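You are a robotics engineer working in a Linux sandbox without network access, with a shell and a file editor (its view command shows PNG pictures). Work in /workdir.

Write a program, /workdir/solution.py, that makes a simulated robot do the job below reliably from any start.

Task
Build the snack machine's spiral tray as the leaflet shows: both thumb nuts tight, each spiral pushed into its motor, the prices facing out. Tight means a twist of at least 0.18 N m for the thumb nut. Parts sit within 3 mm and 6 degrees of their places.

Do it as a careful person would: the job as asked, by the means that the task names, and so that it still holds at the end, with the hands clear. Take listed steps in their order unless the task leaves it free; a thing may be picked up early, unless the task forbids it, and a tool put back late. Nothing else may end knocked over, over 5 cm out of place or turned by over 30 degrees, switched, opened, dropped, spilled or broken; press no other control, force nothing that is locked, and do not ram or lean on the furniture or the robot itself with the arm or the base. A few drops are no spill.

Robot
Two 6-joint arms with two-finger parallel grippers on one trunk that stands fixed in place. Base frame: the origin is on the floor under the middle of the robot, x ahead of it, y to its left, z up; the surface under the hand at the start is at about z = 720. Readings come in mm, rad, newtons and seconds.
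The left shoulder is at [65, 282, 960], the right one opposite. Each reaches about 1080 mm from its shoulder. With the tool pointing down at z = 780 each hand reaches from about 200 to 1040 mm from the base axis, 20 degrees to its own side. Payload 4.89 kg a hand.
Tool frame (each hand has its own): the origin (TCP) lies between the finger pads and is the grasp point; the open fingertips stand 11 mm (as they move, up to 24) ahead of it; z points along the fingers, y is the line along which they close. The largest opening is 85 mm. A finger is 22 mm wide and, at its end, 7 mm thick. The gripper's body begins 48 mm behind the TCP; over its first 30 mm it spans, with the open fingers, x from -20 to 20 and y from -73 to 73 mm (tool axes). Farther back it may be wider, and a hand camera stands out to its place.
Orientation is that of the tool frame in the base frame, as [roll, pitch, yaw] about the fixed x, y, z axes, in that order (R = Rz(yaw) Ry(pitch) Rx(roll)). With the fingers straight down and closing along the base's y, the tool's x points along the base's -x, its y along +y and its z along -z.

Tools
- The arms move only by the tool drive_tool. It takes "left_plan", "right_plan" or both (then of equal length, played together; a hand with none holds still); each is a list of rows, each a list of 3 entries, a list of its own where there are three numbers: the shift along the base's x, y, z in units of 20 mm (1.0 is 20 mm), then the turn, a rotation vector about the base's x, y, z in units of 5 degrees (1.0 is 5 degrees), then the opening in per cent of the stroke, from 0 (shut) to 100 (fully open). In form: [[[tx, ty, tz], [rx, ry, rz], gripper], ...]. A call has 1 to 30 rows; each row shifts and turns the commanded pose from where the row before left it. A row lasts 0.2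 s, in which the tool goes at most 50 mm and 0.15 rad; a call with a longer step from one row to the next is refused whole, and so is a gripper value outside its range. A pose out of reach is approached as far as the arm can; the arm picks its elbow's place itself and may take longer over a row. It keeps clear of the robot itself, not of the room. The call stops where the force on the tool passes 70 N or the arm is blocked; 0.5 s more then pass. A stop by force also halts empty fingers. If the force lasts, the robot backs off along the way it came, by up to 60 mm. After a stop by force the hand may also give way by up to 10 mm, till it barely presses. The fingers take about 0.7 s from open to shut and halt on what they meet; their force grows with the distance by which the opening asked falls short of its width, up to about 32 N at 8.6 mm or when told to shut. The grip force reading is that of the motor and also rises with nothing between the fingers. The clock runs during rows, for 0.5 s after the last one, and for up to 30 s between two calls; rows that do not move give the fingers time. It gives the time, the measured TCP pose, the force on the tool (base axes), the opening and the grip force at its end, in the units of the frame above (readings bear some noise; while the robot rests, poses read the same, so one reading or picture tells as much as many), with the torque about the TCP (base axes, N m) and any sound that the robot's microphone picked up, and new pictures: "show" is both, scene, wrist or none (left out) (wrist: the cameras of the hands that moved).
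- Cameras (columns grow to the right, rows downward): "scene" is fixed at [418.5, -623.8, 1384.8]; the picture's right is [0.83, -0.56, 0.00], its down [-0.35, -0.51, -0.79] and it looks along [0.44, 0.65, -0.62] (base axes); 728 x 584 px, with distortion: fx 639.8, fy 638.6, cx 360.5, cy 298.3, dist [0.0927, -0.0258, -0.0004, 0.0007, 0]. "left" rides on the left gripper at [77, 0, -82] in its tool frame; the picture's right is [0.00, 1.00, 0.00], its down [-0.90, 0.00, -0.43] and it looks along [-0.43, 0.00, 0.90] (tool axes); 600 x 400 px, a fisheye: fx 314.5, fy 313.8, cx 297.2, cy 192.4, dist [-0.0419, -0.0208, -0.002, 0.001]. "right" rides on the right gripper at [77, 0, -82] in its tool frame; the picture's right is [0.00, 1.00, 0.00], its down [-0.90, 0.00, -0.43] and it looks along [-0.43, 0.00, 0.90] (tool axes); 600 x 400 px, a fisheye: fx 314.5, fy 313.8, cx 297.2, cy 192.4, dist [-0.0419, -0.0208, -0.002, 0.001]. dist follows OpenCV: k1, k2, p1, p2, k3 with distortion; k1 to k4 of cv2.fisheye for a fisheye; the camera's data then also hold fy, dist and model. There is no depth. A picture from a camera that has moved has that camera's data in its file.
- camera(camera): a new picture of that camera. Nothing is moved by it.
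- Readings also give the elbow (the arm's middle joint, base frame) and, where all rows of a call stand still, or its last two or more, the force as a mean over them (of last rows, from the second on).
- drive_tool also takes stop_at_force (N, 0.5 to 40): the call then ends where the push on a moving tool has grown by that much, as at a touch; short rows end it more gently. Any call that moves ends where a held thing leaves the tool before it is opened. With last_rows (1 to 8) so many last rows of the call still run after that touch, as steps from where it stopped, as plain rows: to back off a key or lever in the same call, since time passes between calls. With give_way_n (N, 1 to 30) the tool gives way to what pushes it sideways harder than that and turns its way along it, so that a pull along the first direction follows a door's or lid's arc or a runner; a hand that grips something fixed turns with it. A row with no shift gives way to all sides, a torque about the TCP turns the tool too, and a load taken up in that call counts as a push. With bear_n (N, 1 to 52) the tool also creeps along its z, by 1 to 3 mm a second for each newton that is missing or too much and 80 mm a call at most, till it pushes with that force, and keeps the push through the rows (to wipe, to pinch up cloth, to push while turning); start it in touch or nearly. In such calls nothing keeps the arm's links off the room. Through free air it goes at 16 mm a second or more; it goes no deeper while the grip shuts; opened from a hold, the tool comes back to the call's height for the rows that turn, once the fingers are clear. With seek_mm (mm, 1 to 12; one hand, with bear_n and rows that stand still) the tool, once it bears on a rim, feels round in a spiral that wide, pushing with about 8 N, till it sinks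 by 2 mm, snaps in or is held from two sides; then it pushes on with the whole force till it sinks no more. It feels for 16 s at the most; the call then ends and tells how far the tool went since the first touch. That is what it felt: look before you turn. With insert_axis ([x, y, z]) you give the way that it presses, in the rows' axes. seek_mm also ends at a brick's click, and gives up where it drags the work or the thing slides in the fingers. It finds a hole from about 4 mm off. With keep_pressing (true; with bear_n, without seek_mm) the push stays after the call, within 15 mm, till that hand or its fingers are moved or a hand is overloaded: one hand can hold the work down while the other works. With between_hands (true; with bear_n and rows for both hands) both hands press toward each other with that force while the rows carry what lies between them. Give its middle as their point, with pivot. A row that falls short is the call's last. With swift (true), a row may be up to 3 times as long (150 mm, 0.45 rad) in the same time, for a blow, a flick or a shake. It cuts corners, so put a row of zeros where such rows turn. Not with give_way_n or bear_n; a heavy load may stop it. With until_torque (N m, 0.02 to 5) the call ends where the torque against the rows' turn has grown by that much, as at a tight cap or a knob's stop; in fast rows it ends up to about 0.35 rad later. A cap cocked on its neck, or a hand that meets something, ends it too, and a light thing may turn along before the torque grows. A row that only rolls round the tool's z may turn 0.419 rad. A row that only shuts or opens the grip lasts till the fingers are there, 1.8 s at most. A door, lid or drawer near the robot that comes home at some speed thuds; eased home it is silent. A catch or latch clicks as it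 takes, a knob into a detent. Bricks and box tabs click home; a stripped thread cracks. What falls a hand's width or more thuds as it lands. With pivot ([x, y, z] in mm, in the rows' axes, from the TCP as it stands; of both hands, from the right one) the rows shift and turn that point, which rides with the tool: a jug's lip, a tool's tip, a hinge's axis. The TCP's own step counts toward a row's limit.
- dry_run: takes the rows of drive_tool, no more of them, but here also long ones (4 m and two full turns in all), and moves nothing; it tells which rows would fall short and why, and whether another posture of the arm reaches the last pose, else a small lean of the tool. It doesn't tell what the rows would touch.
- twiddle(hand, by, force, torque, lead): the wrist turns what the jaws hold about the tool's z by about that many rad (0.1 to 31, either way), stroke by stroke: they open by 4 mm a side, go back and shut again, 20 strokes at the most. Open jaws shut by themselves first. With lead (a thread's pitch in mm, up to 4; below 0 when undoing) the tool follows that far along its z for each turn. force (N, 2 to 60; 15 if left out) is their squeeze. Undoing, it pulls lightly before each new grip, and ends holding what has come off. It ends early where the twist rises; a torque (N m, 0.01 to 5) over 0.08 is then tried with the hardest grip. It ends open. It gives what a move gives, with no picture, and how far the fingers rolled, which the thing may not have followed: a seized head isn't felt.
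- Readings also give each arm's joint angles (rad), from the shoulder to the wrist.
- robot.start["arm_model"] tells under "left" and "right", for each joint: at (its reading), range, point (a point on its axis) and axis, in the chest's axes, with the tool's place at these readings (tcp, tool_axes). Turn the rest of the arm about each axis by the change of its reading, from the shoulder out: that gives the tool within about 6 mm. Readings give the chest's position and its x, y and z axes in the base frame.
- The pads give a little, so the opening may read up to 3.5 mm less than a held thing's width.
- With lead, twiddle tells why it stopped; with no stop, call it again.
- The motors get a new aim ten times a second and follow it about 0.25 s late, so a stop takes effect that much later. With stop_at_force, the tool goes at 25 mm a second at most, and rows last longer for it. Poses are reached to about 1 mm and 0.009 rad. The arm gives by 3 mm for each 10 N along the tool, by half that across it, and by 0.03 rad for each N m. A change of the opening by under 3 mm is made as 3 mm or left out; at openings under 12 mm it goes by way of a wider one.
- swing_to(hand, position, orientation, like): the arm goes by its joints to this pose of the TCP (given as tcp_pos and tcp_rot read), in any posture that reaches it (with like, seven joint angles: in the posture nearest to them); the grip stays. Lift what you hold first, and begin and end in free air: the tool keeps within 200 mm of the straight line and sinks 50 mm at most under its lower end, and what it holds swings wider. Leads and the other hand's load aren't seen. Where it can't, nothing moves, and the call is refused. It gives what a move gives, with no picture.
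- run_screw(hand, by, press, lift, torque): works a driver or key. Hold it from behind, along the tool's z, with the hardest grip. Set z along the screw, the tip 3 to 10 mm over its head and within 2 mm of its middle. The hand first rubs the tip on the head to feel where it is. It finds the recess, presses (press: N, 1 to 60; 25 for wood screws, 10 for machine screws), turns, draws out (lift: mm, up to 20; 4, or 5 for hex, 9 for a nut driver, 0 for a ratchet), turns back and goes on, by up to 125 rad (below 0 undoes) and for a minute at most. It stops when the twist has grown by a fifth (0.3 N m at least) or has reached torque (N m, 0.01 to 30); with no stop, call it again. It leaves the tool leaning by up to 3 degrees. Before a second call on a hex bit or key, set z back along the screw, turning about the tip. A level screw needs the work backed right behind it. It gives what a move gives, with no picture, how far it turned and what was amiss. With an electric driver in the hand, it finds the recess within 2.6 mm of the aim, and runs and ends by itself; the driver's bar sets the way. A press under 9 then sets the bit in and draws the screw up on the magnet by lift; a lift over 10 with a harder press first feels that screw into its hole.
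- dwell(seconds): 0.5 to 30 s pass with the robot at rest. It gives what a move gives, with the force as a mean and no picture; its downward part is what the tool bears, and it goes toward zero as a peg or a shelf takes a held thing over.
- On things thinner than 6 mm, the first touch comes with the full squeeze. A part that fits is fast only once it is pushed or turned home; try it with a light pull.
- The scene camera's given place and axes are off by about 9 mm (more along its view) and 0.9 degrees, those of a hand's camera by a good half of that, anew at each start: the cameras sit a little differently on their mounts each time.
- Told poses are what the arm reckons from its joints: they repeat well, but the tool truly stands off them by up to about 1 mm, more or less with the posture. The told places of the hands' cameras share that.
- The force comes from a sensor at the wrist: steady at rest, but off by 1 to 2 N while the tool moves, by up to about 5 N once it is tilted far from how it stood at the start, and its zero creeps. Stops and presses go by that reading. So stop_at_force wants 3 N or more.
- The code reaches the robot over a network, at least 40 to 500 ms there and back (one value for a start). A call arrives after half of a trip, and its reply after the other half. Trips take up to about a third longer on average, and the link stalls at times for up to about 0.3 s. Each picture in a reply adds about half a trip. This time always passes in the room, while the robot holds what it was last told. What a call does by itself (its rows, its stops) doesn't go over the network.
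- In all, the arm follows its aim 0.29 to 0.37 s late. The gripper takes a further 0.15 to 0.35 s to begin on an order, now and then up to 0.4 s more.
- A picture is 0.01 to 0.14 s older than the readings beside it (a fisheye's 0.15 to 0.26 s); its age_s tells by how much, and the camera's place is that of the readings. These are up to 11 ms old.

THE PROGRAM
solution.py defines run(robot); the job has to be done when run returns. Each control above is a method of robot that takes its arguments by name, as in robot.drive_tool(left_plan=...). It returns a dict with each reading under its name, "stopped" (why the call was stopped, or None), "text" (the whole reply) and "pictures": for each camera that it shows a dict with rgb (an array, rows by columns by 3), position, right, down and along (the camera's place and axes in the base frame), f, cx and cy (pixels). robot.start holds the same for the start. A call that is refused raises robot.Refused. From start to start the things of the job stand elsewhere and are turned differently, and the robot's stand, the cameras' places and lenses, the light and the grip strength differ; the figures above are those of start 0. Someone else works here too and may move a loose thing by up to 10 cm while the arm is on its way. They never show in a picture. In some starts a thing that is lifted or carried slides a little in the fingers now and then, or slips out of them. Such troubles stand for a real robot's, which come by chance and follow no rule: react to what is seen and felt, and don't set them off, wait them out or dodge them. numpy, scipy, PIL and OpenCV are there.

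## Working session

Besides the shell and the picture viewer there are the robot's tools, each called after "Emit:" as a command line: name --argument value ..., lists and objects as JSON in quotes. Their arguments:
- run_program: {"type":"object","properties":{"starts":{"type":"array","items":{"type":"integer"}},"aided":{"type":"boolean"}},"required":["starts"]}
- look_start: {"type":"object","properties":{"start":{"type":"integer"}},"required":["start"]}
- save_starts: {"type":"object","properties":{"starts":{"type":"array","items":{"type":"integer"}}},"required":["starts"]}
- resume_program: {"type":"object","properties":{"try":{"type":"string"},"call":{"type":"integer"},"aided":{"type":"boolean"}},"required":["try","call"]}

Start 0 reads:
time_s: 0.0
left_tcp_pos: [548.8, 303.9, 1004.0]
left_tcp_rot: [-3.142, 0.0, 3.141]
left_contact_force: [0.0, 0.0, 0.0]
left_moment: [0.0, 0.0, 0.0]
left_finger_gap: 85.0
left_finger_force: 0.1
left_joint angles: [-0.037, 0.042, 0.0, 1.89, 1.932, 1.571, -0.037]
left_elbow: [77.9, 413.9, 1385.0]
right_tcp_pos: [522.0, -203.8, 1079.5]
right_tcp_rot: [-3.141, 0.002, -3.14]
right_contact_force: [0.0, 0.0, 0.0]
right_moment: [0.0, 0.0, 0.0]
right_finger_gap: 85.0
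right_finger_force: 0.0
right_joint angles: [0.171, 0.012, 0.0, 1.721, 1.735, 1.571, 0.171]
right_elbow: [63.9, -412.0, 1385.0]
chest position: [-0.0, 0.0, 959.7]
chest axes: [[1.0, 0.0, 0.0], [0.0, 1.0, 0.0], [0.0, 0.0, 1.0]]
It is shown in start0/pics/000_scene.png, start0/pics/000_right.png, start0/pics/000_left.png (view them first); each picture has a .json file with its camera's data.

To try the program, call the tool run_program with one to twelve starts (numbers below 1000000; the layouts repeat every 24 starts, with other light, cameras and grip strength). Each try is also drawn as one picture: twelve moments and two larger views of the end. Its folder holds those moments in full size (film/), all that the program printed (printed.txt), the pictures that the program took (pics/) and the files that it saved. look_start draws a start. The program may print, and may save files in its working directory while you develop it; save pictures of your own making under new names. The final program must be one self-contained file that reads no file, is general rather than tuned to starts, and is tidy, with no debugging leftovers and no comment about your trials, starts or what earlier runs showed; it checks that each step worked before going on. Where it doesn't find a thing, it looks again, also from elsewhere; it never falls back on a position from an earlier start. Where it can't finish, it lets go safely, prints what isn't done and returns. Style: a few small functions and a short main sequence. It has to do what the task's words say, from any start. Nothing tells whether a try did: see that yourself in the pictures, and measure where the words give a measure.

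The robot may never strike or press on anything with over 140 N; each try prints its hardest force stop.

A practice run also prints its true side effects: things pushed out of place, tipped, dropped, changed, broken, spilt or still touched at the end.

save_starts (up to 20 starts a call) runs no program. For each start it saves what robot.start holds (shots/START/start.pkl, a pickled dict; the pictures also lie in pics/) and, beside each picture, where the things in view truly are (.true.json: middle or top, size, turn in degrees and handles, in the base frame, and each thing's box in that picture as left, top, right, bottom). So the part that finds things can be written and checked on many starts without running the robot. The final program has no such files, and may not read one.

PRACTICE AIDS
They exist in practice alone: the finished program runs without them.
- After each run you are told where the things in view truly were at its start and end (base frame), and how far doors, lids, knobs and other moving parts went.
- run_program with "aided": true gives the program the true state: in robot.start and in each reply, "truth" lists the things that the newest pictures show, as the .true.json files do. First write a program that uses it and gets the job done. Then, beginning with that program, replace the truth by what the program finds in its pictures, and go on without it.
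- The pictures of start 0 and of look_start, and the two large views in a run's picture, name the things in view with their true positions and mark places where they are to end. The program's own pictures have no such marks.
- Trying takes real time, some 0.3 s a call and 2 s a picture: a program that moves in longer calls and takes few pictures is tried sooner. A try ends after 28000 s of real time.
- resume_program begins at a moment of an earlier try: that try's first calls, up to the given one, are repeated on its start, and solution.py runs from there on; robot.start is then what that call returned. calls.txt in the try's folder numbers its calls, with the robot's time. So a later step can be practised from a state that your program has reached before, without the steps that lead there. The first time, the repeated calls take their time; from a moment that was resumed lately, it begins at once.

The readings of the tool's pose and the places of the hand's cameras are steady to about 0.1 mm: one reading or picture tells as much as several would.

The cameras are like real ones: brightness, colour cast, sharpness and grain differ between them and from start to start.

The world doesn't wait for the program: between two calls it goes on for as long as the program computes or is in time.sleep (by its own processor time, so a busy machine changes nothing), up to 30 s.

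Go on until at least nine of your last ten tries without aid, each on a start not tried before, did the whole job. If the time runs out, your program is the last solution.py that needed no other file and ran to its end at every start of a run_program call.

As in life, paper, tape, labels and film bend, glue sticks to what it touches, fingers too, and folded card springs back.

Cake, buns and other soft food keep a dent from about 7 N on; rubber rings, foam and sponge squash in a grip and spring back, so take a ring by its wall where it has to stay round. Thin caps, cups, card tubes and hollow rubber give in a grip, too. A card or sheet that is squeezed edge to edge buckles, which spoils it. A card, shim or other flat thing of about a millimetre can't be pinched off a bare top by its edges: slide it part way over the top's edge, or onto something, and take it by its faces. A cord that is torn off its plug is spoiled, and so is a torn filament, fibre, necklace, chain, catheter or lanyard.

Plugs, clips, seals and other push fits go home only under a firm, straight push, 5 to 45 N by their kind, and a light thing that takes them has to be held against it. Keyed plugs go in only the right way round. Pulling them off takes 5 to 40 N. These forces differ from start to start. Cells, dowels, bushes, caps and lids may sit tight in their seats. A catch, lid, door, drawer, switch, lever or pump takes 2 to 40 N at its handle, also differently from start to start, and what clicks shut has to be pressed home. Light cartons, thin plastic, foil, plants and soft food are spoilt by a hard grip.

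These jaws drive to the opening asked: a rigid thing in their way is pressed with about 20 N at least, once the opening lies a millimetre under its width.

```bash
cd /workdir; ls -laR . | head -50; cat start0/pics/*.json
```

```text
.:
total 16
drwxr-xr-x  4 agent agent 4096 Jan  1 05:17 .
drwxr-xr-x 22 root  root  4096 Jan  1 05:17 ..
drwxr-xr-x  2 agent agent 4096 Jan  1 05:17 pics
drwxr-xr-x  3 agent agent 4096 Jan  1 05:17 start0

./pics:
total 8
drwxr-xr-x 2 agent agent 4096 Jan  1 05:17 .
drwxr-xr-x 4 agent agent 4096 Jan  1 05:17 ..

./start0:
total 12
drwxr-xr-x 3 agent agent 4096 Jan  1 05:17 .
drwxr-xr-x 4 agent agent 4096 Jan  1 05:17 ..
drwxr-xr-x 2 agent agent 4096 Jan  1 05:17 pics

./start0/pics:
total 1180
drwxr-xr-x 2 agent agent   4096 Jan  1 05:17 .
drwxr-xr-x 3 agent agent   4096 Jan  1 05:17 ..
-rw-r--r-- 1 agent agent    267 Jan  1  1970 000_left.json
-rw-r--r-- 1 agent agent 316102 Jan  1  1970 000_left.png
-rw-r--r-- 1 agent agent    268 Jan  1  1970 000_right.json
-rw-r--r-- 1 agent agent 318016 Jan  1  1970 000_right.png
-rw-r--r-- 1 agent agent    275 Jan  1  1970 000_scene.json
-rw-r--r-- 1 agent agent 545303 Jan  1  1970 000_scene.png
{"position": [472.1, 304.2, 1084.9], "right": [0.0001, 1.0, -0.0001], "down": [0.9027, 0.0, 0.4303], "along": [0.4303, -0.0001, -0.9027], "f": 314.5, "cx": 297.2, "cy": 192.4, "fy": 313.8, "dist": [-0.0419, -0.0208, -0.002, 0.001], "model": "fisheye", "age_s": 0.241}{"position": [445.4, -203.1, 1161.5], "right": [-0.0008, 1.0, 0.0007], "down": [0.9022, 0.0005, 0.4313], "along": [0.4313, 0.001, -0.9022], "f": 314.5, "cx": 297.2, "cy": 192.4, "fy": 313.8, "dist": [-0.0419, -0.0208, -0.002, 0.001], "model": "fisheye", "age_s": 0.22}{"position": [418.5, -623.8, 1384.8], "right": [0.8273, -0.5618, 0.0], "down": [-0.3468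, -0.5106, -0.7868], "along": [0.442, 0.6509, -0.6173], "f": 639.8, "cx": 360.5, "cy": 298.3, "fy": 638.6, "dist": [0.0927, -0.0258, -0.0004, 0.0007, 0], "model": "radial", "age_s": 0.101}
```

View /workdir/start0/pics/000_scene.png

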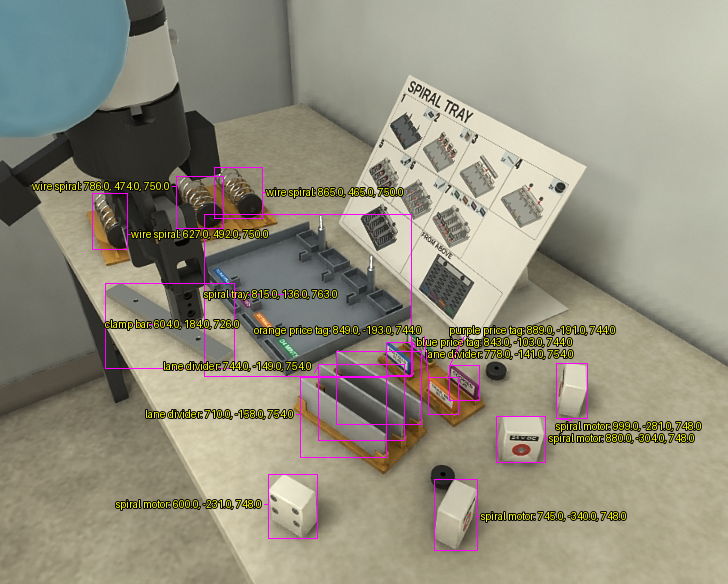

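View /workdir/start0/pics/000_right.png

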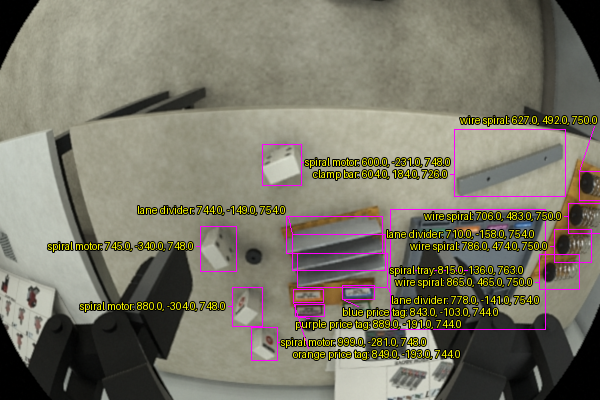

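View /workdir/start0/pics/000_left.png

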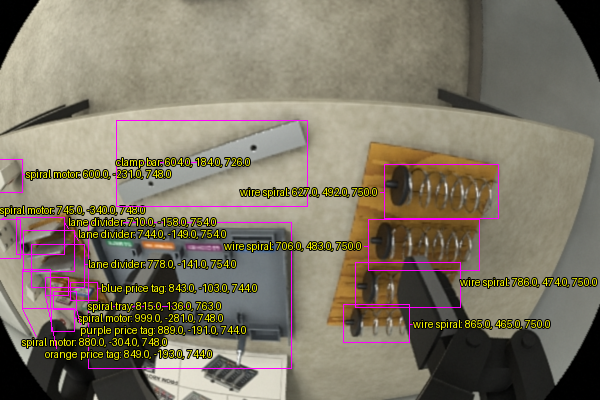

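Emit:
save_starts --starts '[0,1,2,3,4,5,6,7,8,9,10,11]'

```text
shots/0: start.pkl, pics/000_scene.true.json, pics/000_right.true.json, pics/000_left.true.json
shots/1: start.pkl, pics/000_scene.true.json, pics/000_right.true.json, pics/000_left.true.json
shots/2: start.pkl, pics/000_scene.true.json, pics/000_right.true.json, pics/000_left.true.json
shots/3: start.pkl, pics/000_scene.true.json, pics/000_right.true.json, pics/000_left.true.json
shots/4: start.pkl, pics/000_scene.true.json, pics/000_right.true.json, pics/000_left.true.json
shots/5: start.pkl, pics/000_scene.true.json, pics/000_right.true.json, pics/000_left.true.json
shots/6: start.pkl, pics/000_scene.true.json, pics/000_right.true.json, pics/000_left.true.json
shots/7: start.pkl, pics/000_scene.true.json, pics/000_right.true.json, pics/000_left.true.json
shots/8: start.pkl, pics/000_scene.true.json, pics/000_right.true.json, pics/000_left.true.json
shots/9: start.pkl, pics/000_scene.true.json, pics/000_right.true.json, pics/000_left.true.json
shots/10: start.pkl, pics/000_scene.true.json, pics/000_right.true.json, pics/000_left.true.json
shots/11: start.pkl, pics/000_scene.true.json, pics/000_right.true.json, pics/000_left.true.json
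```

```bash
cd /workdir; nproc; free -g; python3 -V; python3 -c "import cv2, numpy, scipy; print(cv2.__version__, numpy.__version__, scipy.__version__)"; pip list 2>/dev/null
```

```text
2
               total        used        free      shared  buff/cache   available
Mem:               3           0           3           0           0           3
Swap:              0           0           0
Python 3.13.15
4.12.0 2.3.5 1.16.1
```

Emit:
save_starts --starts '[12,13,14,15,16,17,18,19,20,21,22,23]'

```text
shots/12: start.pkl, pics/000_scene.true.json, pics/000_right.true.json, pics/000_left.true.json
shots/13: start.pkl, pics/000_scene.true.json, pics/000_right.true.json, pics/000_left.true.json
shots/14: start.pkl, pics/000_scene.true.json, pics/000_right.true.json, pics/000_left.true.json
shots/15: start.pkl, pics/000_scene.true.json, pics/000_right.true.json, pics/000_left.true.json
shots/16: start.pkl, pics/000_scene.true.json, pics/000_right.true.json, pics/000_left.true.json
shots/17: start.pkl, pics/000_scene.true.json, pics/000_right.true.json, pics/000_left.true.json
shots/18: start.pkl, pics/000_scene.true.json, pics/000_right.true.json, pics/000_left.true.json
shots/19: start.pkl, pics/000_scene.true.json, pics/000_right.true.json, pics/000_left.true.json
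shots/20: start.pkl, pics/000_scene.true.json, pics/000_right.true.json, pics/000_left.true.json
shots/21: start.pkl, pics/000_scene.true.json, pics/000_right.true.json, pics/000_left.true.json
shots/22: start.pkl, pics/000_scene.true.json, pics/000_right.true.json, pics/000_left.true.json
shots/23: start.pkl, pics/000_scene.true.json, pics/000_right.true.json, pics/000_left.true.json
```

```bash
cd /workdir; ls shots/0 shots/0/pics; cat shots/0/pics/000_scene.true.json; echo; python3 -c "
import pickle
d=pickle.load(open('shots/0/start.pkl','rb'))
for k,v in d.items():
    if k=='pictures':
        for c,p in v.items(): print(c,{a:(b if a!='rgb' else b.shape) for a,b in p.items()})
    else: print(k,repr(v))
"
```

```text
shots/0:
pics
start.pkl

shots/0/pics:
000_left.json
000_left.png
000_left.true.json
000_right.json
000_right.png
000_right.true.json
000_scene.json
000_scene.png
000_scene.true.json
{"time_s": 0.0, "things": [{"name": "spiral tray", "centre": [815.0, 136.0, 763.0], "size": [312.0, 231.0, 86.0], "yaw": -89.0, "tilt": 0, "foot_top_z": [720.0, 806.0], "box": [204, 214, 411, 376]}, {"name": "spiral motor", "centre": [745.0, -340.0, 748.0], "size": [46.0, 28.0, 56.0], "yaw": 26.0, "tilt": 0, "foot_top_z": [720.0, 776.0], "box": [434, 479, 477, 550]}, {"name": "spiral motor", "centre": [600.0, -231.0, 748.0], "size": [46.0, 28.0, 56.0], "yaw": 113.0, "tilt": 0, "foot_top_z": [720.0, 776.0], "box": [268, 474, 317, 538]}, {"name": "spiral motor", "centre": [880.0, -304.0, 748.0], "size": [46.0, 28.0, 56.0], "yaw": -36.0, "tilt": 0, "foot_top_z": [720.0, 776.0], "box": [496, 416, 545, 462]}, {"name": "spiral motor", "centre": [999.0, -281.0, 748.0], "size": [46.0, 28.0, 56.0], "yaw": -140.0, "tilt": 0, "foot_top_z": [720.0, 776.0], "box": [556, 363, 587, 418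]}, {"name": "clamp bar", "centre": [604.0, 184.0, 726.0], "size": [270.0, 30.0, 12.0], "yaw": -72.0, "tilt": 0, "foot_top_z": [720.0, 732.0], "box": [105, 283, 234, 368]}, {"name": "wire spiral", "centre": [627.0, 492.0, 750.0], "size": [51.0, 167.0, 50.0], "yaw": 173.0, "tilt": 0, "foot_top_z": [725.0, 776.0], "box": [92, 193, 127, 249]}, {"name": "wire spiral", "centre": [706.0, 483.0, 750.0], "size": [51.0, 167.0, 50.0], "yaw": 173.0, "tilt": 0, "foot_top_z": [725.0, 776.0]}, {"name": "wire spiral", "centre": [786.0, 474.0, 750.0], "size": [51.0, 167.0, 50.0], "yaw": 173.0, "tilt": 0, "foot_top_z": [725.0, 776.0], "box": [176, 176, 223, 228]}, {"name": "wire spiral", "centre": [865.0, 465.0, 750.0], "size": [51.0, 167.0, 50.0], "yaw": 173.0, "tilt": 0, "foot_top_z": [725.0, 776.0], "box": [214, 167, 262, 218]}, {"name": "lane divider", "centre": [710.0, -158.0, 754.0], "size": [4.0, 144.0, 52.0], "yaw": 15.0, "tilt": 0, "foot_top_z": [728.0, 780.0], "box": [300, 377, 386, 457]}, {"name": "lane divider", "centre": [744.0, -149.0, 754.0], "size": [4.0, 144.0, 52.0], "yaw": 15.0, "tilt": 0, "foot_top_z": [728.0, 780.0], "box": [318, 364, 404, 440]}, {"name": "lane divider", "centre": [778.0, -141.0, 754.0], "size": [4.0, 144.0, 52.0], "yaw": 15.0, "tilt": 0, "foot_top_z": [728.0, 780.0], "box": [336, 351, 421, 424]}, {"name": "blue price tag", "centre": [843.0, -103.0, 744.0], "size": [52.0, 5.0, 32.0], "yaw": -86.0, "tilt": 0, "foot_top_z": [728.0, 760.0], "box": [386, 342, 412, 375]}, {"name": "purple price tag", "centre": [889.0, -191.0, 744.0], "size": [52.0, 5.0, 32.0], "yaw": -86.0, "tilt": 0, "foot_top_z": [728.0, 760.0], "box": [449, 365, 479, 400]}, {"name": "orange price tag", "centre": [849.0, -193.0, 744.0], "size": [52.0, 5.0, 32.0], "yaw": -86.0, "tilt": 0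, "foot_top_z": [728.0, 760.0], "box": [428, 377, 458, 414]}]}
stopped None
text 'time_s: 0.0\nleft_tcp_pos: [548.8, 303.9, 1004.0]\nleft_tcp_rot: [-3.142, 0.0, 3.141]\nleft_contact_force: [0.0, 0.0, 0.0]\nleft_moment: [0.0, 0.0, 0.0]\nleft_finger_gap: 85.0\nleft_finger_force: 0.1\nleft_joint angles: [-0.037, 0.042, 0.0, 1.89, 1.932, 1.571, -0.037]\nleft_elbow: [77.9, 413.9, 1385.0]\nright_tcp_pos: [522.0, -203.8, 1079.5]\nright_tcp_rot: [-3.141, 0.002, -3.14]\nright_contact_force: [0.0, 0.0, 0.0]\nright_moment: [0.0, 0.0, 0.0]\nright_finger_gap: 85.0\nright_finger_force: 0.0\nright_joint angles: [0.171, 0.012, 0.0, 1.721, 1.735, 1.571, 0.171]\nright_elbow: [63.9, -412.0, 1385.0]\nchest position: [-0.0, 0.0, 959.7]\nchest axes: [[1.0, 0.0, 0.0], [0.0, 1.0, 0.0], [0.0, 0.0, 1.0]]'
time_s 0.0
left_tcp_pos [548.8, 303.9, 1004.0]
left_tcp_rot [-3.142, 0.0, 3.141]
left_contact_force [0.0, 0.0, 0.0]
left_moment [0.0, 0.0, 0.0]
left_finger_gap 85.0
left_finger_force 0.1
left_joint angles [-0.037, 0.042, 0.0, 1.89, 1.932, 1.571, -0.037]
left_elbow [77.9, 413.9, 1385.0]
right_tcp_pos [522.0, -203.8, 1079.5]
right_tcp_rot [-3.141, 0.002, -3.14]
right_contact_force [0.0, 0.0, 0.0]
right_moment [0.0, 0.0, 0.0]
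right_finger_gap 85.0
right_finger_force 0.0
right_joint angles [0.171, 0.012, 0.0, 1.721, 1.735, 1.571, 0.171]
right_elbow [63.9, -412.0, 1385.0]
chest position [-0.0, 0.0, 959.7]
chest axes [[1.0, 0.0, 0.0], [0.0, 1.0, 0.0], [0.0, 0.0, 1.0]]
scene {'position': array([ 418.5, -623.8, 1384.8]), 'right': array([ 0.8273, -0.5618,  0.    ]), 'down': array([-0.3468, -0.5106, -0.7868]), 'along': array([ 0.442 ,  0.6509, -0.6173]), 'f': 639.8, 'cx': 360.5, 'cy': 298.3, 'fy': 638.6, 'dist': array([ 0.0927, -0.0258, -0.0004,  0.0007,  0.    ]), 'model': 'radial', 'age_s': 0.101, 'rgb': (584, 728, 3)}
right {'position': array([ 445.4, -203.1, 1161.5]), 'right': array([-8.e-04,  1.e+00,  7.e-04]), 'down': array([9.022e-01, 5.000e-04, 4.313e-01]), 'along': array([ 0.4313,  0.001 , -0.9022]), 'f': 314.5, 'cx': 297.2, 'cy': 192.4, 'fy': 313.8, 'dist': array([-0.0419, -0.0208, -0.002 ,  0.001 ]), 'model': 'fisheye', 'age_s': 0.22, 'rgb': (400, 600, 3)}
left {'position': array([ 472.1,  304.2, 1084.9]), 'right': array([ 1.e-04,  1.e+00, -1.e-04]), 'down': array([0.9027, 0.    , 0.4303]), 'along': array([ 4.303e-01, -1.000e-04, -9.027e-01]), 'f': 314.5, 'cx': 297.2, 'cy': 192.4, 'fy': 313.8, 'dist': array([-0.0419, -0.0208, -0.002 ,  0.001 ]), 'model': 'fisheye', 'age_s': 0.241, 'rgb': (400, 600, 3)}
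arm_model {'left': {'at': [-0.03665, 0.04154, 0.0, 1.89072, 1.9319, 1.57097, -0.03665], 'range': [[-2.96706, 2.96706], [-1.65806, 1.95477], [0.0, 0.0], [0.03491, 2.86234], [-1.15192, 4.76475], [-2.96706, 2.96706], [-3.05433, 3.05433]], 'point': [[60.0, 420.0, 0.0], [65.1, 282.1, 0.0], [65.1, 282.1, 0.0], [77.9, 413.6, 424.6], [444.3, 427.1, 286.0], [449.0, 300.2, 286.0], [548.9, 303.9, 186.0]], 'axis': [[0.0, 0.0, -1.0], [-0.0366, 0.9993, 0.0], [0.0, 0.0, 0.0], [-0.0366, 0.9993, 0.0], [0.0366, -0.9993, 0.0], [0.9993, 0.0366, -0.0003], [0.0003, -0.0002, 1.0]], 'slides': [False, False, False, False, False, False, False], 'tcp': [548.8, 303.9, 43.9], 'tool_axes': [[-1.0, 0.0, 0.0003], [0.0, 1.0, 0.0002], [-0.0003, 0.0002, -1.0]]}, 'right': {'at': [0.17191, 0.01187, 0.0, 1.72142, 1.73433, 1.5701, 0.17069], 'range': [[-2.96706, 2.96706], [-1.65806, 1.95477], [0.0, 0.0], [0.03491, 2.86234], [-1.15192, 4.76475], [-2.96706, 2.96706], [-3.05433, 3.05433]], 'point': [[60.0, -420.0, 0.0], [36.4, -284.0, 0.0], [36.4, -284.0, 0.0], [63.8, -412.2, 425.0], [444.9, -346.1, 361.6], [423.2, -220.9, 361.6], [521.8, -203.8, 261.7]], 'axis': [[0.0, 0.0, 1.0], [-0.171, 0.9853, 0.0], [0.0, 0.0, 0.0], [-0.171, 0.9853, 0.0], [0.171, -0.9853, 0.0], [-0.9853, -0.171, -0.0011], [0.0009, 0.0009, -1.0]], 'slides': [False, False, False, False, False, False, False], 'tcp': [522.0, -203.6, 119.6], 'tool_axes': [[-1.0, -0.0011, -0.0009], [-0.0011, 1.0, 0.0009], [0.0009, 0.0009, -1.0]]}}
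```

```bash
cd /workdir; cat > /tmp/mont.py <<'E'
import pickle,cv2,numpy as np
for g in range(4):
    ims=[]
    for s in range(g*6,g*6+6):
        d=pickle.load(open(f'shots/{s}/start.pkl','rb'))
        im=d['pictures']['scene']['rgb'][:,:,::-1].copy()
        im=cv2.resize(im,(728,584))
        cv2.putText(im,str(s),(10,30),0,1,(0,0,255),2)
        ims.append(im)
    cv2.imwrite(f'pics/m{g}.png',np.vstack([np.hstack(ims[:3]),np.hstack(ims[3:])]))
E
python3 /tmp/mont.py
python3 - <<'E'
import json,pickle
for s in range(24):
    T={}
    for c in ['scene','left','right']:
        for t in json.load(open(f'/workdir/shots/{s}/pics/000_{c}.true.json'))['things']:
            T[(t['name'],tuple(t['centre']))]=t
    d=pickle.load(open(f'/workdir/shots/{s}/start.pkl','rb'))
    print('---',s,d['left_tcp_pos'],d['right_tcp_pos'],d['chest position'],d['pictures']['scene']['position'],d['pictures']['scene']['rgb'].shape,d['pictures']['left']['rgb'].shape,d['pictures']['left']['f'])
    by={}
    for (n,c),t in sorted(T.items()): by.setdefault(n,[]).append((*[int(x) for x in c],int(t['yaw'])))
    for n in by: print('  ',n,by[n], [t['size'] for (m,c),t in T.items() if m==n][0])
E
```

```text
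--- 0 [548.8, 303.9, 1004.0] [522.0, -203.8, 1079.5] [-0.0, 0.0, 959.7] [ 418.5 -623.8 1384.8] (584, 728, 3) (400, 600, 3) 314.5
   blue price tag [(843, -103, 744, -86)] [52.0, 5.0, 32.0]
   clamp bar [(604, 184, 726, -72)] [270.0, 30.0, 12.0]
   lane divider [(710, -158, 754, 15), (744, -149, 754, 15), (778, -141, 754, 15)] [4.0, 144.0, 52.0]
   orange price tag [(849, -193, 744, -86)] [52.0, 5.0, 32.0]
   purple price tag [(889, -191, 744, -86)] [52.0, 5.0, 32.0]
   spiral motor [(600, -231, 748, 113), (745, -340, 748, 26), (880, -304, 748, -36), (999, -281, 748, -140)] [46.0, 28.0, 56.0]
   spiral tray [(815, 136, 763, -89)] [312.0, 231.0, 86.0]
   wire spiral [(627, 492, 750, 173), (706, 483, 750, 173), (786, 474, 750, 173), (865, 465, 750, 173)] [51.0, 167.0, 50.0]
--- 1 [706.3, 293.0, 989.5] [621.3, -161.0, 1045.4] [-0.2, -0.1, 959.9] [  184.1 -1052.4  2065.9] (584, 728, 3) (400, 600, 3) 314.5
   blue price tag [(857, -113, 744, -99)] [52.0, 5.0, 32.0]
   clamp bar [(605, 92, 726, -90)] [270.0, 30.0, 12.0]
   lane divider [(576, -174, 754, -9), (611, -180, 754, -9), (645, -185, 754, -9)] [4.0, 144.0, 52.0]
   orange price tag [(844, -202, 744, -99)] [52.0, 5.0, 32.0]
   purple price tag [(884, -208, 744, -99)] [52.0, 5.0, 32.0]
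   spiral motor [(595, -348, 748, 124), (677, -354, 748, 69), (714, -139, 748, -28), (772, -282, 748, 150)] [46.0, 28.0, 56.0]
   spiral tray [(781, 112, 763, -88)] [312.0, 231.0, 86.0]
   wire spiral [(613, 401, 750, -170), (691, 415, 750, -170), (758, 508, 750, -170), (849, 442, 750, -170)] [51.0, 167.0, 50.0]
--- 2 [521.8, 204.9, 1079.1] [688.3, -276.2, 1025.5] [0.0, 0.2, 960.0] [ 460.2  724.1 1610.9] (584, 728, 3) (400, 600, 3) 314.5
   blue price tag [(892, -100, 744, -106)] [52.0, 5.0, 32.0]
   clamp bar [(651, 88, 726, -86)] [270.0, 30.0, 12.0]
   lane divider [(636, -169, 754, -15), (670, -178, 754, -15), (704, -187, 754, -15)] [4.0, 144.0, 52.0]
   orange price tag [(867, -187, 744, -106)] [52.0, 5.0, 32.0]
   purple price tag [(906, -197, 744, -106)] [52.0, 5.0, 32.0]
   spiral motor [(805, -101, 748, 78), (844, -325, 748, -98), (938, -305, 748, 137), (1065, -158, 748, 133)] [46.0, 28.0, 56.0]
   spiral tray [(831, 120, 763, -97)] [312.0, 231.0, 86.0]
   wire spiral [(685, 435, 750, -160), (760, 462, 750, -160), (836, 490, 750, -160), (911, 517, 750, -160)] [51.0, 167.0, 50.0]
--- 3 [574.4, 332.7, 1067.8] [619.5, -154.8, 1037.1] [-0.1, -0.1, 959.9] [ 461.8 -671.5 1427.9] (584, 728, 3) (400, 600, 3) 314.5
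   blue price tag [(856, -108, 744, -103)] [52.0, 5.0, 32.0]
   clamp bar [(630, 171, 726, -94)] [270.0, 30.0, 12.0]
   lane divider [(617, -91, 754, 4), (652, -89, 754, 4), (687, -86, 754, 4)] [4.0, 144.0, 52.0]
   orange price tag [(837, -196, 744, -103)] [52.0, 5.0, 32.0]
   purple price tag [(876, -204, 744, -103)] [52.0, 5.0, 32.0]
   spiral motor [(631, -255, 748, 140), (763, -184, 748, -125), (801, -292, 748, -53), (998, -174, 748, -92)] [46.0, 28.0, 56.0]
   spiral tray [(814, 180, 763, -94)] [312.0, 231.0, 86.0]
   wire spiral [(677, 516, 750, 171), (756, 504, 750, 171), (835, 492, 750, 171), (1054, 502, 744, 137)] [51.0, 167.0, 50.0]
--- 4 [668.2, 381.1, 1084.3] [517.4, -215.3, 1019.6] [0.1, -0.1, 960.1] [ 404.1 -389.3 1715.8] (584, 728, 3) (400, 600, 3) 314.5
   blue price tag [(827, -89, 744, -93)] [52.0, 5.0, 32.0]
   clamp bar [(589, 179, 726, 95)] [270.0, 30.0, 12.0]
   lane divider [(594, -195, 754, 1), (629, -195, 754, 1), (664, -194, 754, 1)] [4.0, 144.0, 52.0]
   orange price tag [(823, -179, 744, -93)] [52.0, 5.0, 32.0]
   purple price tag [(863, -181, 744, -93)] [52.0, 5.0, 32.0]
   spiral motor [(752, -123, 748, -135), (829, -303, 748, 62), (999, -277, 748, 72), (1065, -173, 748, 44)] [46.0, 28.0, 56.0]
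   spiral tray [(767, 126, 763, -89)] [312.0, 231.0, 86.0]
   wire spiral [(607, 451, 750, -176), (687, 456, 750, -176), (767, 461, 750, -176), (925, 478, 748, 146)] [51.0, 167.0, 50.0]
--- 5 [608.2, 357.1, 1003.3] [542.6, -140.6, 1066.6] [0.2, -0.0, 959.8] [ 565.2 -621.7 1426.2] (584, 728, 3) (400, 600, 3) 314.5
   blue price tag [(899, -42, 744, -95)] [52.0, 5.0, 32.0]
   clamp bar [(630, 252, 726, -98)] [270.0, 30.0, 12.0]
   lane divider [(621, -140, 754, -9), (656, -146, 754, -9), (690, -151, 754, -9)] [4.0, 144.0, 52.0]
   orange price tag [(891, -132, 744, -95)] [52.0, 5.0, 32.0]
   purple price tag [(931, -135, 744, -95)] [52.0, 5.0, 32.0]
   spiral motor [(759, -174, 748, 105), (832, -210, 748, 23), (912, -239, 748, 93), (998, -124, 748, -137)] [46.0, 28.0, 56.0]
   spiral tray [(834, 195, 763, -94)] [312.0, 231.0, 86.0]
   wire spiral [(750, 514, 750, -179), (830, 516, 750, -179), (910, 517, 750, -179), (990, 519, 750, -179)] [51.0, 167.0, 50.0]
--- 6 [545.5, 350.8, 993.9] [613.9, -226.4, 1025.1] [-0.0, 0.0, 960.0] [  305.5 -1051.   1995.7] (584, 728, 3) (400, 600, 3) 314.5
   blue price tag [(893, -47, 744, -78)] [52.0, 5.0, 32.0]
   clamp bar [(633, 126, 726, 103)] [270.0, 30.0, 12.0]
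   lane divider [(634, -121, 754, -2), (669, -122, 754, -2), (704, -123, 754, -2)] [4.0, 144.0, 52.0]
   orange price tag [(913, -135, 744, -78)] [52.0, 5.0, 32.0]
   purple price tag [(952, -126, 744, -78)] [52.0, 5.0, 32.0]
   spiral motor [(732, -253, 748, 63), (792, -61, 748, -112), (811, -187, 748, -137), (832, -271, 748, 62)] [46.0, 28.0, 56.0]
   spiral tray [(811, 175, 763, -90)] [312.0, 231.0, 86.0]
   wire spiral [(641, 522, 750, -179), (721, 523, 750, -179), (801, 524, 750, -179), (881, 525, 750, -179)] [51.0, 167.0, 50.0]
--- 7 [582.5, 298.9, 1085.2] [590.9, -221.6, 1040.1] [0.0, -0.1, 960.1] [ 161.6  742.2 1464.9] (584, 728, 3) (400, 600, 3) 314.5
   blue price tag [(807, -55, 744, -91)] [52.0, 5.0, 32.0]
   clamp bar [(617, 222, 726, -88)] [270.0, 30.0, 12.0]
   lane divider [(593, -115, 754, 0), (628, -115, 754, 0), (663, -115, 754, 0)] [4.0, 144.0, 52.0]
   orange price tag [(806, -145, 744, -91)] [52.0, 5.0, 32.0]
   purple price tag [(846, -146, 744, -91)] [52.0, 5.0, 32.0]
   spiral motor [(647, -300, 748, -127), (727, -141, 748, 84), (744, -215, 748, -149), (1005, -184, 748, -71)] [46.0, 28.0, 56.0]
   spiral tray [(792, 165, 763, -92)] [312.0, 231.0, 86.0]
   wire spiral [(617, 487, 750, 179), (697, 486, 750, 179), (777, 484, 750, 179), (1054, 514, 744, 113)] [51.0, 167.0, 50.0]
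--- 8 [500.4, 251.4, 1038.4] [536.2, -161.7, 1021.0] [-0.1, 0.0, 960.0] [ 659.4  831.3 1524.4] (584, 728, 3) (400, 600, 3) 314.5
   blue price tag [(896, -52, 744, -92)] [52.0, 5.0, 32.0]
   clamp bar [(628, 165, 726, -92)] [270.0, 30.0, 12.0]
   lane divider [(628, -136, 754, 2), (663, -135, 754, 2), (698, -134, 754, 2)] [4.0, 144.0, 52.0]
   orange price tag [(893, -142, 744, -92)] [52.0, 5.0, 32.0]
   purple price tag [(933, -144, 744, -92)] [52.0, 5.0, 32.0]
   spiral motor [(780, -71, 748, 8), (798, -140, 748, 72), (930, -226, 748, -160), (1019, -175, 748, 19)] [46.0, 28.0, 56.0]
   spiral tray [(816, 175, 763, -99)] [312.0, 231.0, 86.0]
   wire spiral [(689, 507, 750, 171), (768, 495, 750, 171), (847, 483, 750, 171), (926, 471, 750, 171)] [51.0, 167.0, 50.0]
--- 9 [588.1, 398.1, 1077.2] [546.9, -123.6, 989.0] [0.0, 0.0, 960.1] [  77.  -992.5 2039.1] (584, 728, 3) (400, 600, 3) 314.5
   blue price tag [(809, -1, 744, -75)] [52.0, 5.0, 32.0]
   clamp bar [(607, 169, 726, -84)] [270.0, 30.0, 12.0]
   lane divider [(586, -117, 754, 6), (621, -113, 754, 6), (656, -110, 754, 6)] [4.0, 144.0, 52.0]
   orange price tag [(832, -87, 744, -75)] [52.0, 5.0, 32.0]
   purple price tag [(871, -77, 744, -75)] [52.0, 5.0, 32.0]
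   spiral motor [(730, -195, 748, 45), (796, -253, 748, -69), (897, -206, 748, -25), (1042, -92, 748, -171)] [46.0, 28.0, 56.0]
   spiral tray [(795, 230, 763, 97)] [312.0, 231.0, 86.0]
   wire spiral [(641, 543, 750, 177), (721, 539, 750, 177), (801, 535, 750, 177), (1065, 529, 744, 120)] [51.0, 167.0, 50.0]
--- 10 [629.3, 281.3, 1062.6] [659.7, -243.2, 1016.1] [-0.0, -0.1, 960.0] [ 605.3  816.  1569.2] (584, 728, 3) (400, 600, 3) 314.5
   blue price tag [(880, -103, 744, -78)] [52.0, 5.0, 32.0]
   clamp bar [(625, 183, 726, -91)] [270.0, 30.0, 12.0]
   lane divider [(646, -100, 754, 1), (681, -100, 754, 1), (716, -99, 754, 1)] [4.0, 144.0, 52.0]
   orange price tag [(899, -191, 744, -78)] [52.0, 5.0, 32.0]
   purple price tag [(938, -182, 744, -78)] [52.0, 5.0, 32.0]
   spiral motor [(632, -217, 748, 178), (705, -275, 748, -150), (782, -45, 748, -91), (833, -50, 748, -90)] [46.0, 28.0, 56.0]
   spiral tray [(811, 167, 763, -83)] [312.0, 231.0, 86.0]
   wire spiral [(642, 512, 750, -176), (721, 519, 750, -176), (801, 525, 750, -176), (881, 531, 750, -176)] [51.0, 167.0, 50.0]
--- 11 [545.5, 321.9, 1050.8] [659.7, -185.6, 988.4] [0.3, 0.1, 960.1] [ 531.7  813.8 1593.5] (584, 728, 3) (400, 600, 3) 314.5
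   blue price tag [(910, -80, 744, -88)] [52.0, 5.0, 32.0]
   clamp bar [(604, 104, 726, 89)] [270.0, 30.0, 12.0]
   lane divider [(668, -128, 754, 15), (702, -119, 754, 15), (736, -110, 754, 15)] [4.0, 144.0, 52.0]
   orange price tag [(913, -170, 744, -88)] [52.0, 5.0, 32.0]
   purple price tag [(953, -168, 744, -88)] [52.0, 5.0, 32.0]
   spiral motor [(814, -155, 748, -75), (816, -253, 748, 134), (822, -318, 748, 4), (1022, -127, 748, -174)] [46.0, 28.0, 56.0]
   spiral tray [(775, 174, 763, -86)] [312.0, 231.0, 86.0]
   wire spiral [(742, 511, 750, -177), (822, 515, 750, -177), (902, 520, 750, -177), (982, 525, 750, -177)] [51.0, 167.0, 50.0]
--- 12 [521.5, 288.9, 1086.7] [595.6, -216.9, 992.6] [0.1, 0.1, 960.1] [   -8.4 -1073.   1948.9] (584, 728, 3) (400, 600, 3) 314.5
   blue price tag [(828, -107, 744, -90)] [52.0, 5.0, 32.0]
   clamp bar [(589, 96, 726, -88)] [270.0, 30.0, 12.0]
   lane divider [(689, -149, 754, 3), (723, -148, 754, 3), (758, -146, 754, 3)] [4.0, 144.0, 52.0]
   orange price tag [(828, -197, 744, -90)] [52.0, 5.0, 32.0]
   purple price tag [(868, -197, 744, -90)] [52.0, 5.0, 32.0]
   spiral motor [(574, -172, 748, -109), (769, -274, 748, -101), (783, -390, 748, -77), (937, -255, 748, 20)] [46.0, 28.0, 56.0]
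   spiral tray [(774, 122, 763, -81)] [312.0, 231.0, 86.0]
   wire spiral [(622, 422, 750, -175), (701, 430, 750, -175), (781, 437, 750, -175), (861, 444, 750, -175)] [51.0, 167.0, 50.0]
--- 13 [518.0, 310.0, 1047.0] [565.4, -245.7, 996.1] [-0.0, 0.0, 959.9] [  283.7 -1167.3  1934.8] (584, 728, 3) (400, 600, 3) 314.5
   blue price tag [(909, -87, 744, -92)] [52.0, 5.0, 32.0]
   clamp bar [(633, 221, 726, -91)] [270.0, 30.0, 12.0]
   lane divider [(621, -121, 754, 2), (656, -120, 754, 2), (691, -119, 754, 2)] [4.0, 144.0, 52.0]
   orange price tag [(907, -177, 744, -92)] [52.0, 5.0, 32.0]
   purple price tag [(946, -179, 744, -92)] [52.0, 5.0, 32.0]
   spiral motor [(749, -257, 748, 102), (780, -176, 748, 135), (818, -89, 748, 171), (1035, -118, 748, -61)] [46.0, 28.0, 56.0]
   spiral tray [(845, 177, 763, -86)] [312.0, 231.0, 86.0]
   wire spiral [(670, 512, 750, -175), (750, 518, 750, -175), (830, 524, 750, -175), (1000, 532, 748, 120)] [51.0, 167.0, 50.0]
--- 14 [636.7, 288.3, 1089.4] [622.8, -219.2, 997.6] [0.1, 0.0, 960.1] [ 269.6  793.2 1376.4] (584, 728, 3) (400, 600, 3) 314.5
   blue price tag [(818, -105, 744, -87)] [52.0, 5.0, 32.0]
   clamp bar [(611, 121, 726, 90)] [270.0, 30.0, 12.0]
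   lane divider [(585, -208, 754, 11), (619, -202, 754, 11), (653, -195, 754, 11)] [4.0, 144.0, 52.0]
   orange price tag [(822, -195, 744, -87)] [52.0, 5.0, 32.0]
   purple price tag [(862, -193, 744, -87)] [52.0, 5.0, 32.0]
   spiral motor [(760, -186, 748, -12), (776, -372, 748, -9), (791, -286, 748, -170), (928, -120, 748, -158)] [46.0, 28.0, 56.0]
   spiral tray [(774, 119, 763, -93)] [312.0, 231.0, 86.0]
   wire spiral [(633, 462, 750, 178), (712, 459, 750, 178), (792, 455, 750, 178), (963, 430, 748, 77)] [51.0, 167.0, 50.0]
--- 15 [644.1, 375.1, 1043.0] [541.7, -145.1, 1046.9] [-0.1, 0.1, 960.0] [  -7.4 -821.3 2059.4] (584, 728, 3) (400, 600, 3) 314.5
   blue price tag [(886, -91, 744, -87)] [52.0, 5.0, 32.0]
   clamp bar [(625, 128, 726, -87)] [270.0, 30.0, 12.0]
   lane divider [(622, -103, 754, 0), (657, -104, 754, 0), (692, -104, 754, 0)] [4.0, 144.0, 52.0]
   orange price tag [(890, -181, 744, -87)] [52.0, 5.0, 32.0]
   purple price tag [(930, -179, 744, -87)] [52.0, 5.0, 32.0]
   spiral motor [(749, -194, 748, 109), (817, -152, 748, 145), (824, -57, 748, -75), (985, -146, 748, 133)] [46.0, 28.0, 56.0]
   spiral tray [(804, 164, 763, -89)] [312.0, 231.0, 86.0]
   wire spiral [(670, 533, 750, 162), (746, 509, 750, 162), (823, 485, 750, 162), (899, 461, 750, 162)] [51.0, 167.0, 50.0]
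--- 16 [649.6, 365.8, 1045.8] [551.1, -101.7, 1059.3] [-0.0, -0.1, 960.0] [ 647.7 -585.3 1387.3] (584, 728, 3) (400, 600, 3) 314.5
   blue price tag [(886, -8, 744, -95)] [52.0, 5.0, 32.0]
   clamp bar [(632, 211, 726, -86)] [270.0, 30.0, 12.0]
   lane divider [(624, -56, 754, -5), (659, -60, 754, -5), (694, -63, 754, -5)] [4.0, 144.0, 52.0]
   orange price tag [(879, -98, 744, -95)] [52.0, 5.0, 32.0]
   purple price tag [(919, -101, 744, -95)] [52.0, 5.0, 32.0]
   spiral motor [(748, -240, 748, 178), (865, -199, 748, -45), (959, -210, 748, 135), (1051, -42, 748, -57)] [46.0, 28.0, 56.0]
   spiral tray [(838, 226, 763, -99)] [312.0, 231.0, 86.0]
   wire spiral [(662, 574, 750, 171), (741, 561, 750, 171), (820, 548, 750, 171), (899, 535, 750, 171)] [51.0, 167.0, 50.0]
--- 17 [573.3, 317.9, 983.1] [531.2, -180.3, 1028.3] [0.0, -0.1, 959.9] [ 717.9 -665.1 1354.3] (584, 728, 3) (400, 600, 3) 314.5
   blue price tag [(905, -41, 744, -82)] [52.0, 5.0, 32.0]
   clamp bar [(665, 232, 726, -91)] [270.0, 30.0, 12.0]
   lane divider [(625, -139, 754, 10), (659, -133, 754, 10), (694, -127, 754, 10)] [4.0, 144.0, 52.0]
   orange price tag [(918, -130, 744, -82)] [52.0, 5.0, 32.0]
   purple price tag [(957, -124, 744, -82)] [52.0, 5.0, 32.0]
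   spiral motor [(786, -234, 748, 77), (802, -26, 748, 23), (888, -279, 748, -86), (1028, -210, 748, 168)] [46.0, 28.0, 56.0]
   spiral tray [(817, 182, 763, -89)] [312.0, 231.0, 86.0]
   wire spiral [(681, 532, 750, 171), (760, 519, 750, 171), (839, 506, 750, 171), (918, 494, 750, 171)] [51.0, 167.0, 50.0]
--- 18 [592.2, 287.1, 991.9] [589.2, -253.7, 1003.8] [0.1, -0.1, 960.1] [ 573.4 -683.5 1405.5] (584, 728, 3) (400, 600, 3) 314.5
   blue price tag [(900, -106, 744, -90)] [52.0, 5.0, 32.0]
   clamp bar [(617, 182, 726, -89)] [270.0, 30.0, 12.0]
   lane divider [(620, -121, 754, 3), (655, -119, 754, 3), (690, -117, 754, 3)] [4.0, 144.0, 52.0]
   orange price tag [(900, -196, 744, -90)] [52.0, 5.0, 32.0]
   purple price tag [(940, -196, 744, -90)] [52.0, 5.0, 32.0]
   spiral motor [(698, -289, 748, -134), (764, -93, 748, -61), (773, -284, 748, -45), (936, -304, 748, -61)] [46.0, 28.0, 56.0]
   spiral tray [(834, 181, 763, 85)] [312.0, 231.0, 86.0]
   wire spiral [(656, 477, 750, -177), (736, 482, 750, -177), (816, 486, 750, -177), (896, 491, 750, -177)] [51.0, 167.0, 50.0]
--- 19 [677.3, 320.9, 1018.4] [607.6, -182.5, 1070.9] [-0.2, 0.0, 959.9] [ 594.6 -674.9 1420.7] (584, 728, 3) (400, 600, 3) 314.5
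   blue price tag [(922, -53, 744, -88)] [52.0, 5.0, 32.0]
   clamp bar [(632, 180, 726, -73)] [270.0, 30.0, 12.0]
   lane divider [(617, -152, 754, 8), (651, -147, 754, 8), (686, -142, 754, 8)] [4.0, 144.0, 52.0]
   orange price tag [(925, -143, 744, -88)] [52.0, 5.0, 32.0]
   purple price tag [(965, -142, 744, -88)] [52.0, 5.0, 32.0]
   spiral motor [(748, -57, 748, -83), (750, -266, 748, 87), (838, -139, 748, 131), (840, -310, 748, -139)] [46.0, 28.0, 56.0]
   spiral tray [(846, 186, 763, 93)] [312.0, 231.0, 86.0]
   wire spiral [(675, 510, 750, -179), (755, 511, 750, -179), (835, 512, 750, -179), (1017, 484, 748, 84)] [51.0, 167.0, 50.0]
--- 20 [624.6, 268.6, 1028.3] [534.6, -169.1, 998.7] [-0.1, -0.2, 960.0] [ 430.  -384.9 1656.3] (584, 728, 3) (400, 600, 3) 314.5
   blue price tag [(894, -76, 744, -82)] [52.0, 5.0, 32.0]
   clamp bar [(650, 199, 726, -80)] [270.0, 30.0, 12.0]
   lane divider [(615, -120, 754, -3), (650, -122, 754, -3), (685, -124, 754, -3)] [4.0, 144.0, 52.0]
   orange price tag [(906, -165, 744, -82)] [52.0, 5.0, 32.0]
   purple price tag [(946, -160, 744, -82)] [52.0, 5.0, 32.0]
   spiral motor [(769, -44, 748, 124), (774, -255, 748, -108), (948, -261, 748, 97), (1030, -96, 748, 163)] [46.0, 28.0, 56.0]
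   spiral tray [(828, 160, 763, -87)] [312.0, 231.0, 86.0]
   wire spiral [(682, 484, 750, 175), (762, 478, 750, 175), (842, 471, 750, 175), (978, 459, 749, 94)] [51.0, 167.0, 50.0]
--- 21 [571.3, 259.5, 1032.6] [668.4, -196.7, 992.4] [0.0, 0.1, 960.2] [ 499.1   81.1 1836.7] (584, 728, 3) (400, 600, 3) 314.5
   blue price tag [(843, -44, 744, -94)] [52.0, 5.0, 32.0]
   clamp bar [(599, 165, 726, -80)] [270.0, 30.0, 12.0]
   lane divider [(587, -124, 754, -7), (621, -128, 754, -7), (656, -133, 754, -7)] [4.0, 144.0, 52.0]
   orange price tag [(837, -133, 744, -94)] [52.0, 5.0, 32.0]
   purple price tag [(877, -136, 744, -94)] [52.0, 5.0, 32.0]
   spiral motor [(740, -155, 748, 42), (775, -51, 748, -4), (943, -124, 748, -86), (995, -223, 748, -26)] [46.0, 28.0, 56.0]
   spiral tray [(780, 174, 763, -85)] [312.0, 231.0, 86.0]
   wire spiral [(636, 523, 750, 179), (716, 521, 750, 179), (796, 519, 750, 179), (876, 517, 750, 179)] [51.0, 167.0, 50.0]
--- 22 [568.5, 342.9, 1014.1] [584.8, -119.8, 1050.7] [0.0, 0.1, 960.1] [ 567.1  687.7 1631.6] (584, 728, 3) (400, 600, 3) 314.5
   blue price tag [(946, -59, 744, -112)] [52.0, 5.0, 32.0]
   clamp bar [(715, 148, 726, -91)] [270.0, 30.0, 12.0]
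   lane divider [(659, -100, 754, 2), (694, -99, 754, 2), (729, -98, 754, 2)] [4.0, 144.0, 52.0]
   orange price tag [(913, -143, 744, -112)] [52.0, 5.0, 32.0]
   purple price tag [(950, -158, 744, -112)] [52.0, 5.0, 32.0]
   spiral motor [(691, -242, 748, 2), (785, -83, 748, 91), (847, -13, 748, -158), (959, -277, 748, -103)] [46.0, 28.0, 56.0]
   spiral tray [(892, 191, 763, -92)] [312.0, 231.0, 86.0]
   wire spiral [(721, 476, 750, -180), (801, 476, 750, -180), (881, 476, 750, -180), (1109, 429, 744, 73)] [51.0, 167.0, 50.0]
--- 23 [544.4, 370.0, 990.0] [521.8, -203.3, 1066.5] [0.2, -0.2, 960.0] [ 520.  -416.4 1709.5] (584, 728, 3) (400, 600, 3) 314.5
   blue price tag [(895, -76, 744, -92)] [52.0, 5.0, 32.0]
   clamp bar [(604, 143, 726, 91)] [270.0, 30.0, 12.0]
   lane divider [(615, -107, 754, -1), (650, -107, 754, -1), (685, -108, 754, -1)] [4.0, 144.0, 52.0]
   orange price tag [(891, -165, 744, -92)] [52.0, 5.0, 32.0]
   purple price tag [(931, -167, 744, -92)] [52.0, 5.0, 32.0]
   spiral motor [(764, -77, 748, 162), (767, -201, 748, -37), (833, -73, 748, -99), (926, -261, 748, 116)] [46.0, 28.0, 56.0]
   spiral tray [(786, 158, 763, -95)] [312.0, 231.0, 86.0]
   wire spiral [(649, 486, 750, 179), (729, 485, 750, 179), (809, 484, 750, 179), (1054, 519, 744, 161)] [51.0, 167.0, 50.0]
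```

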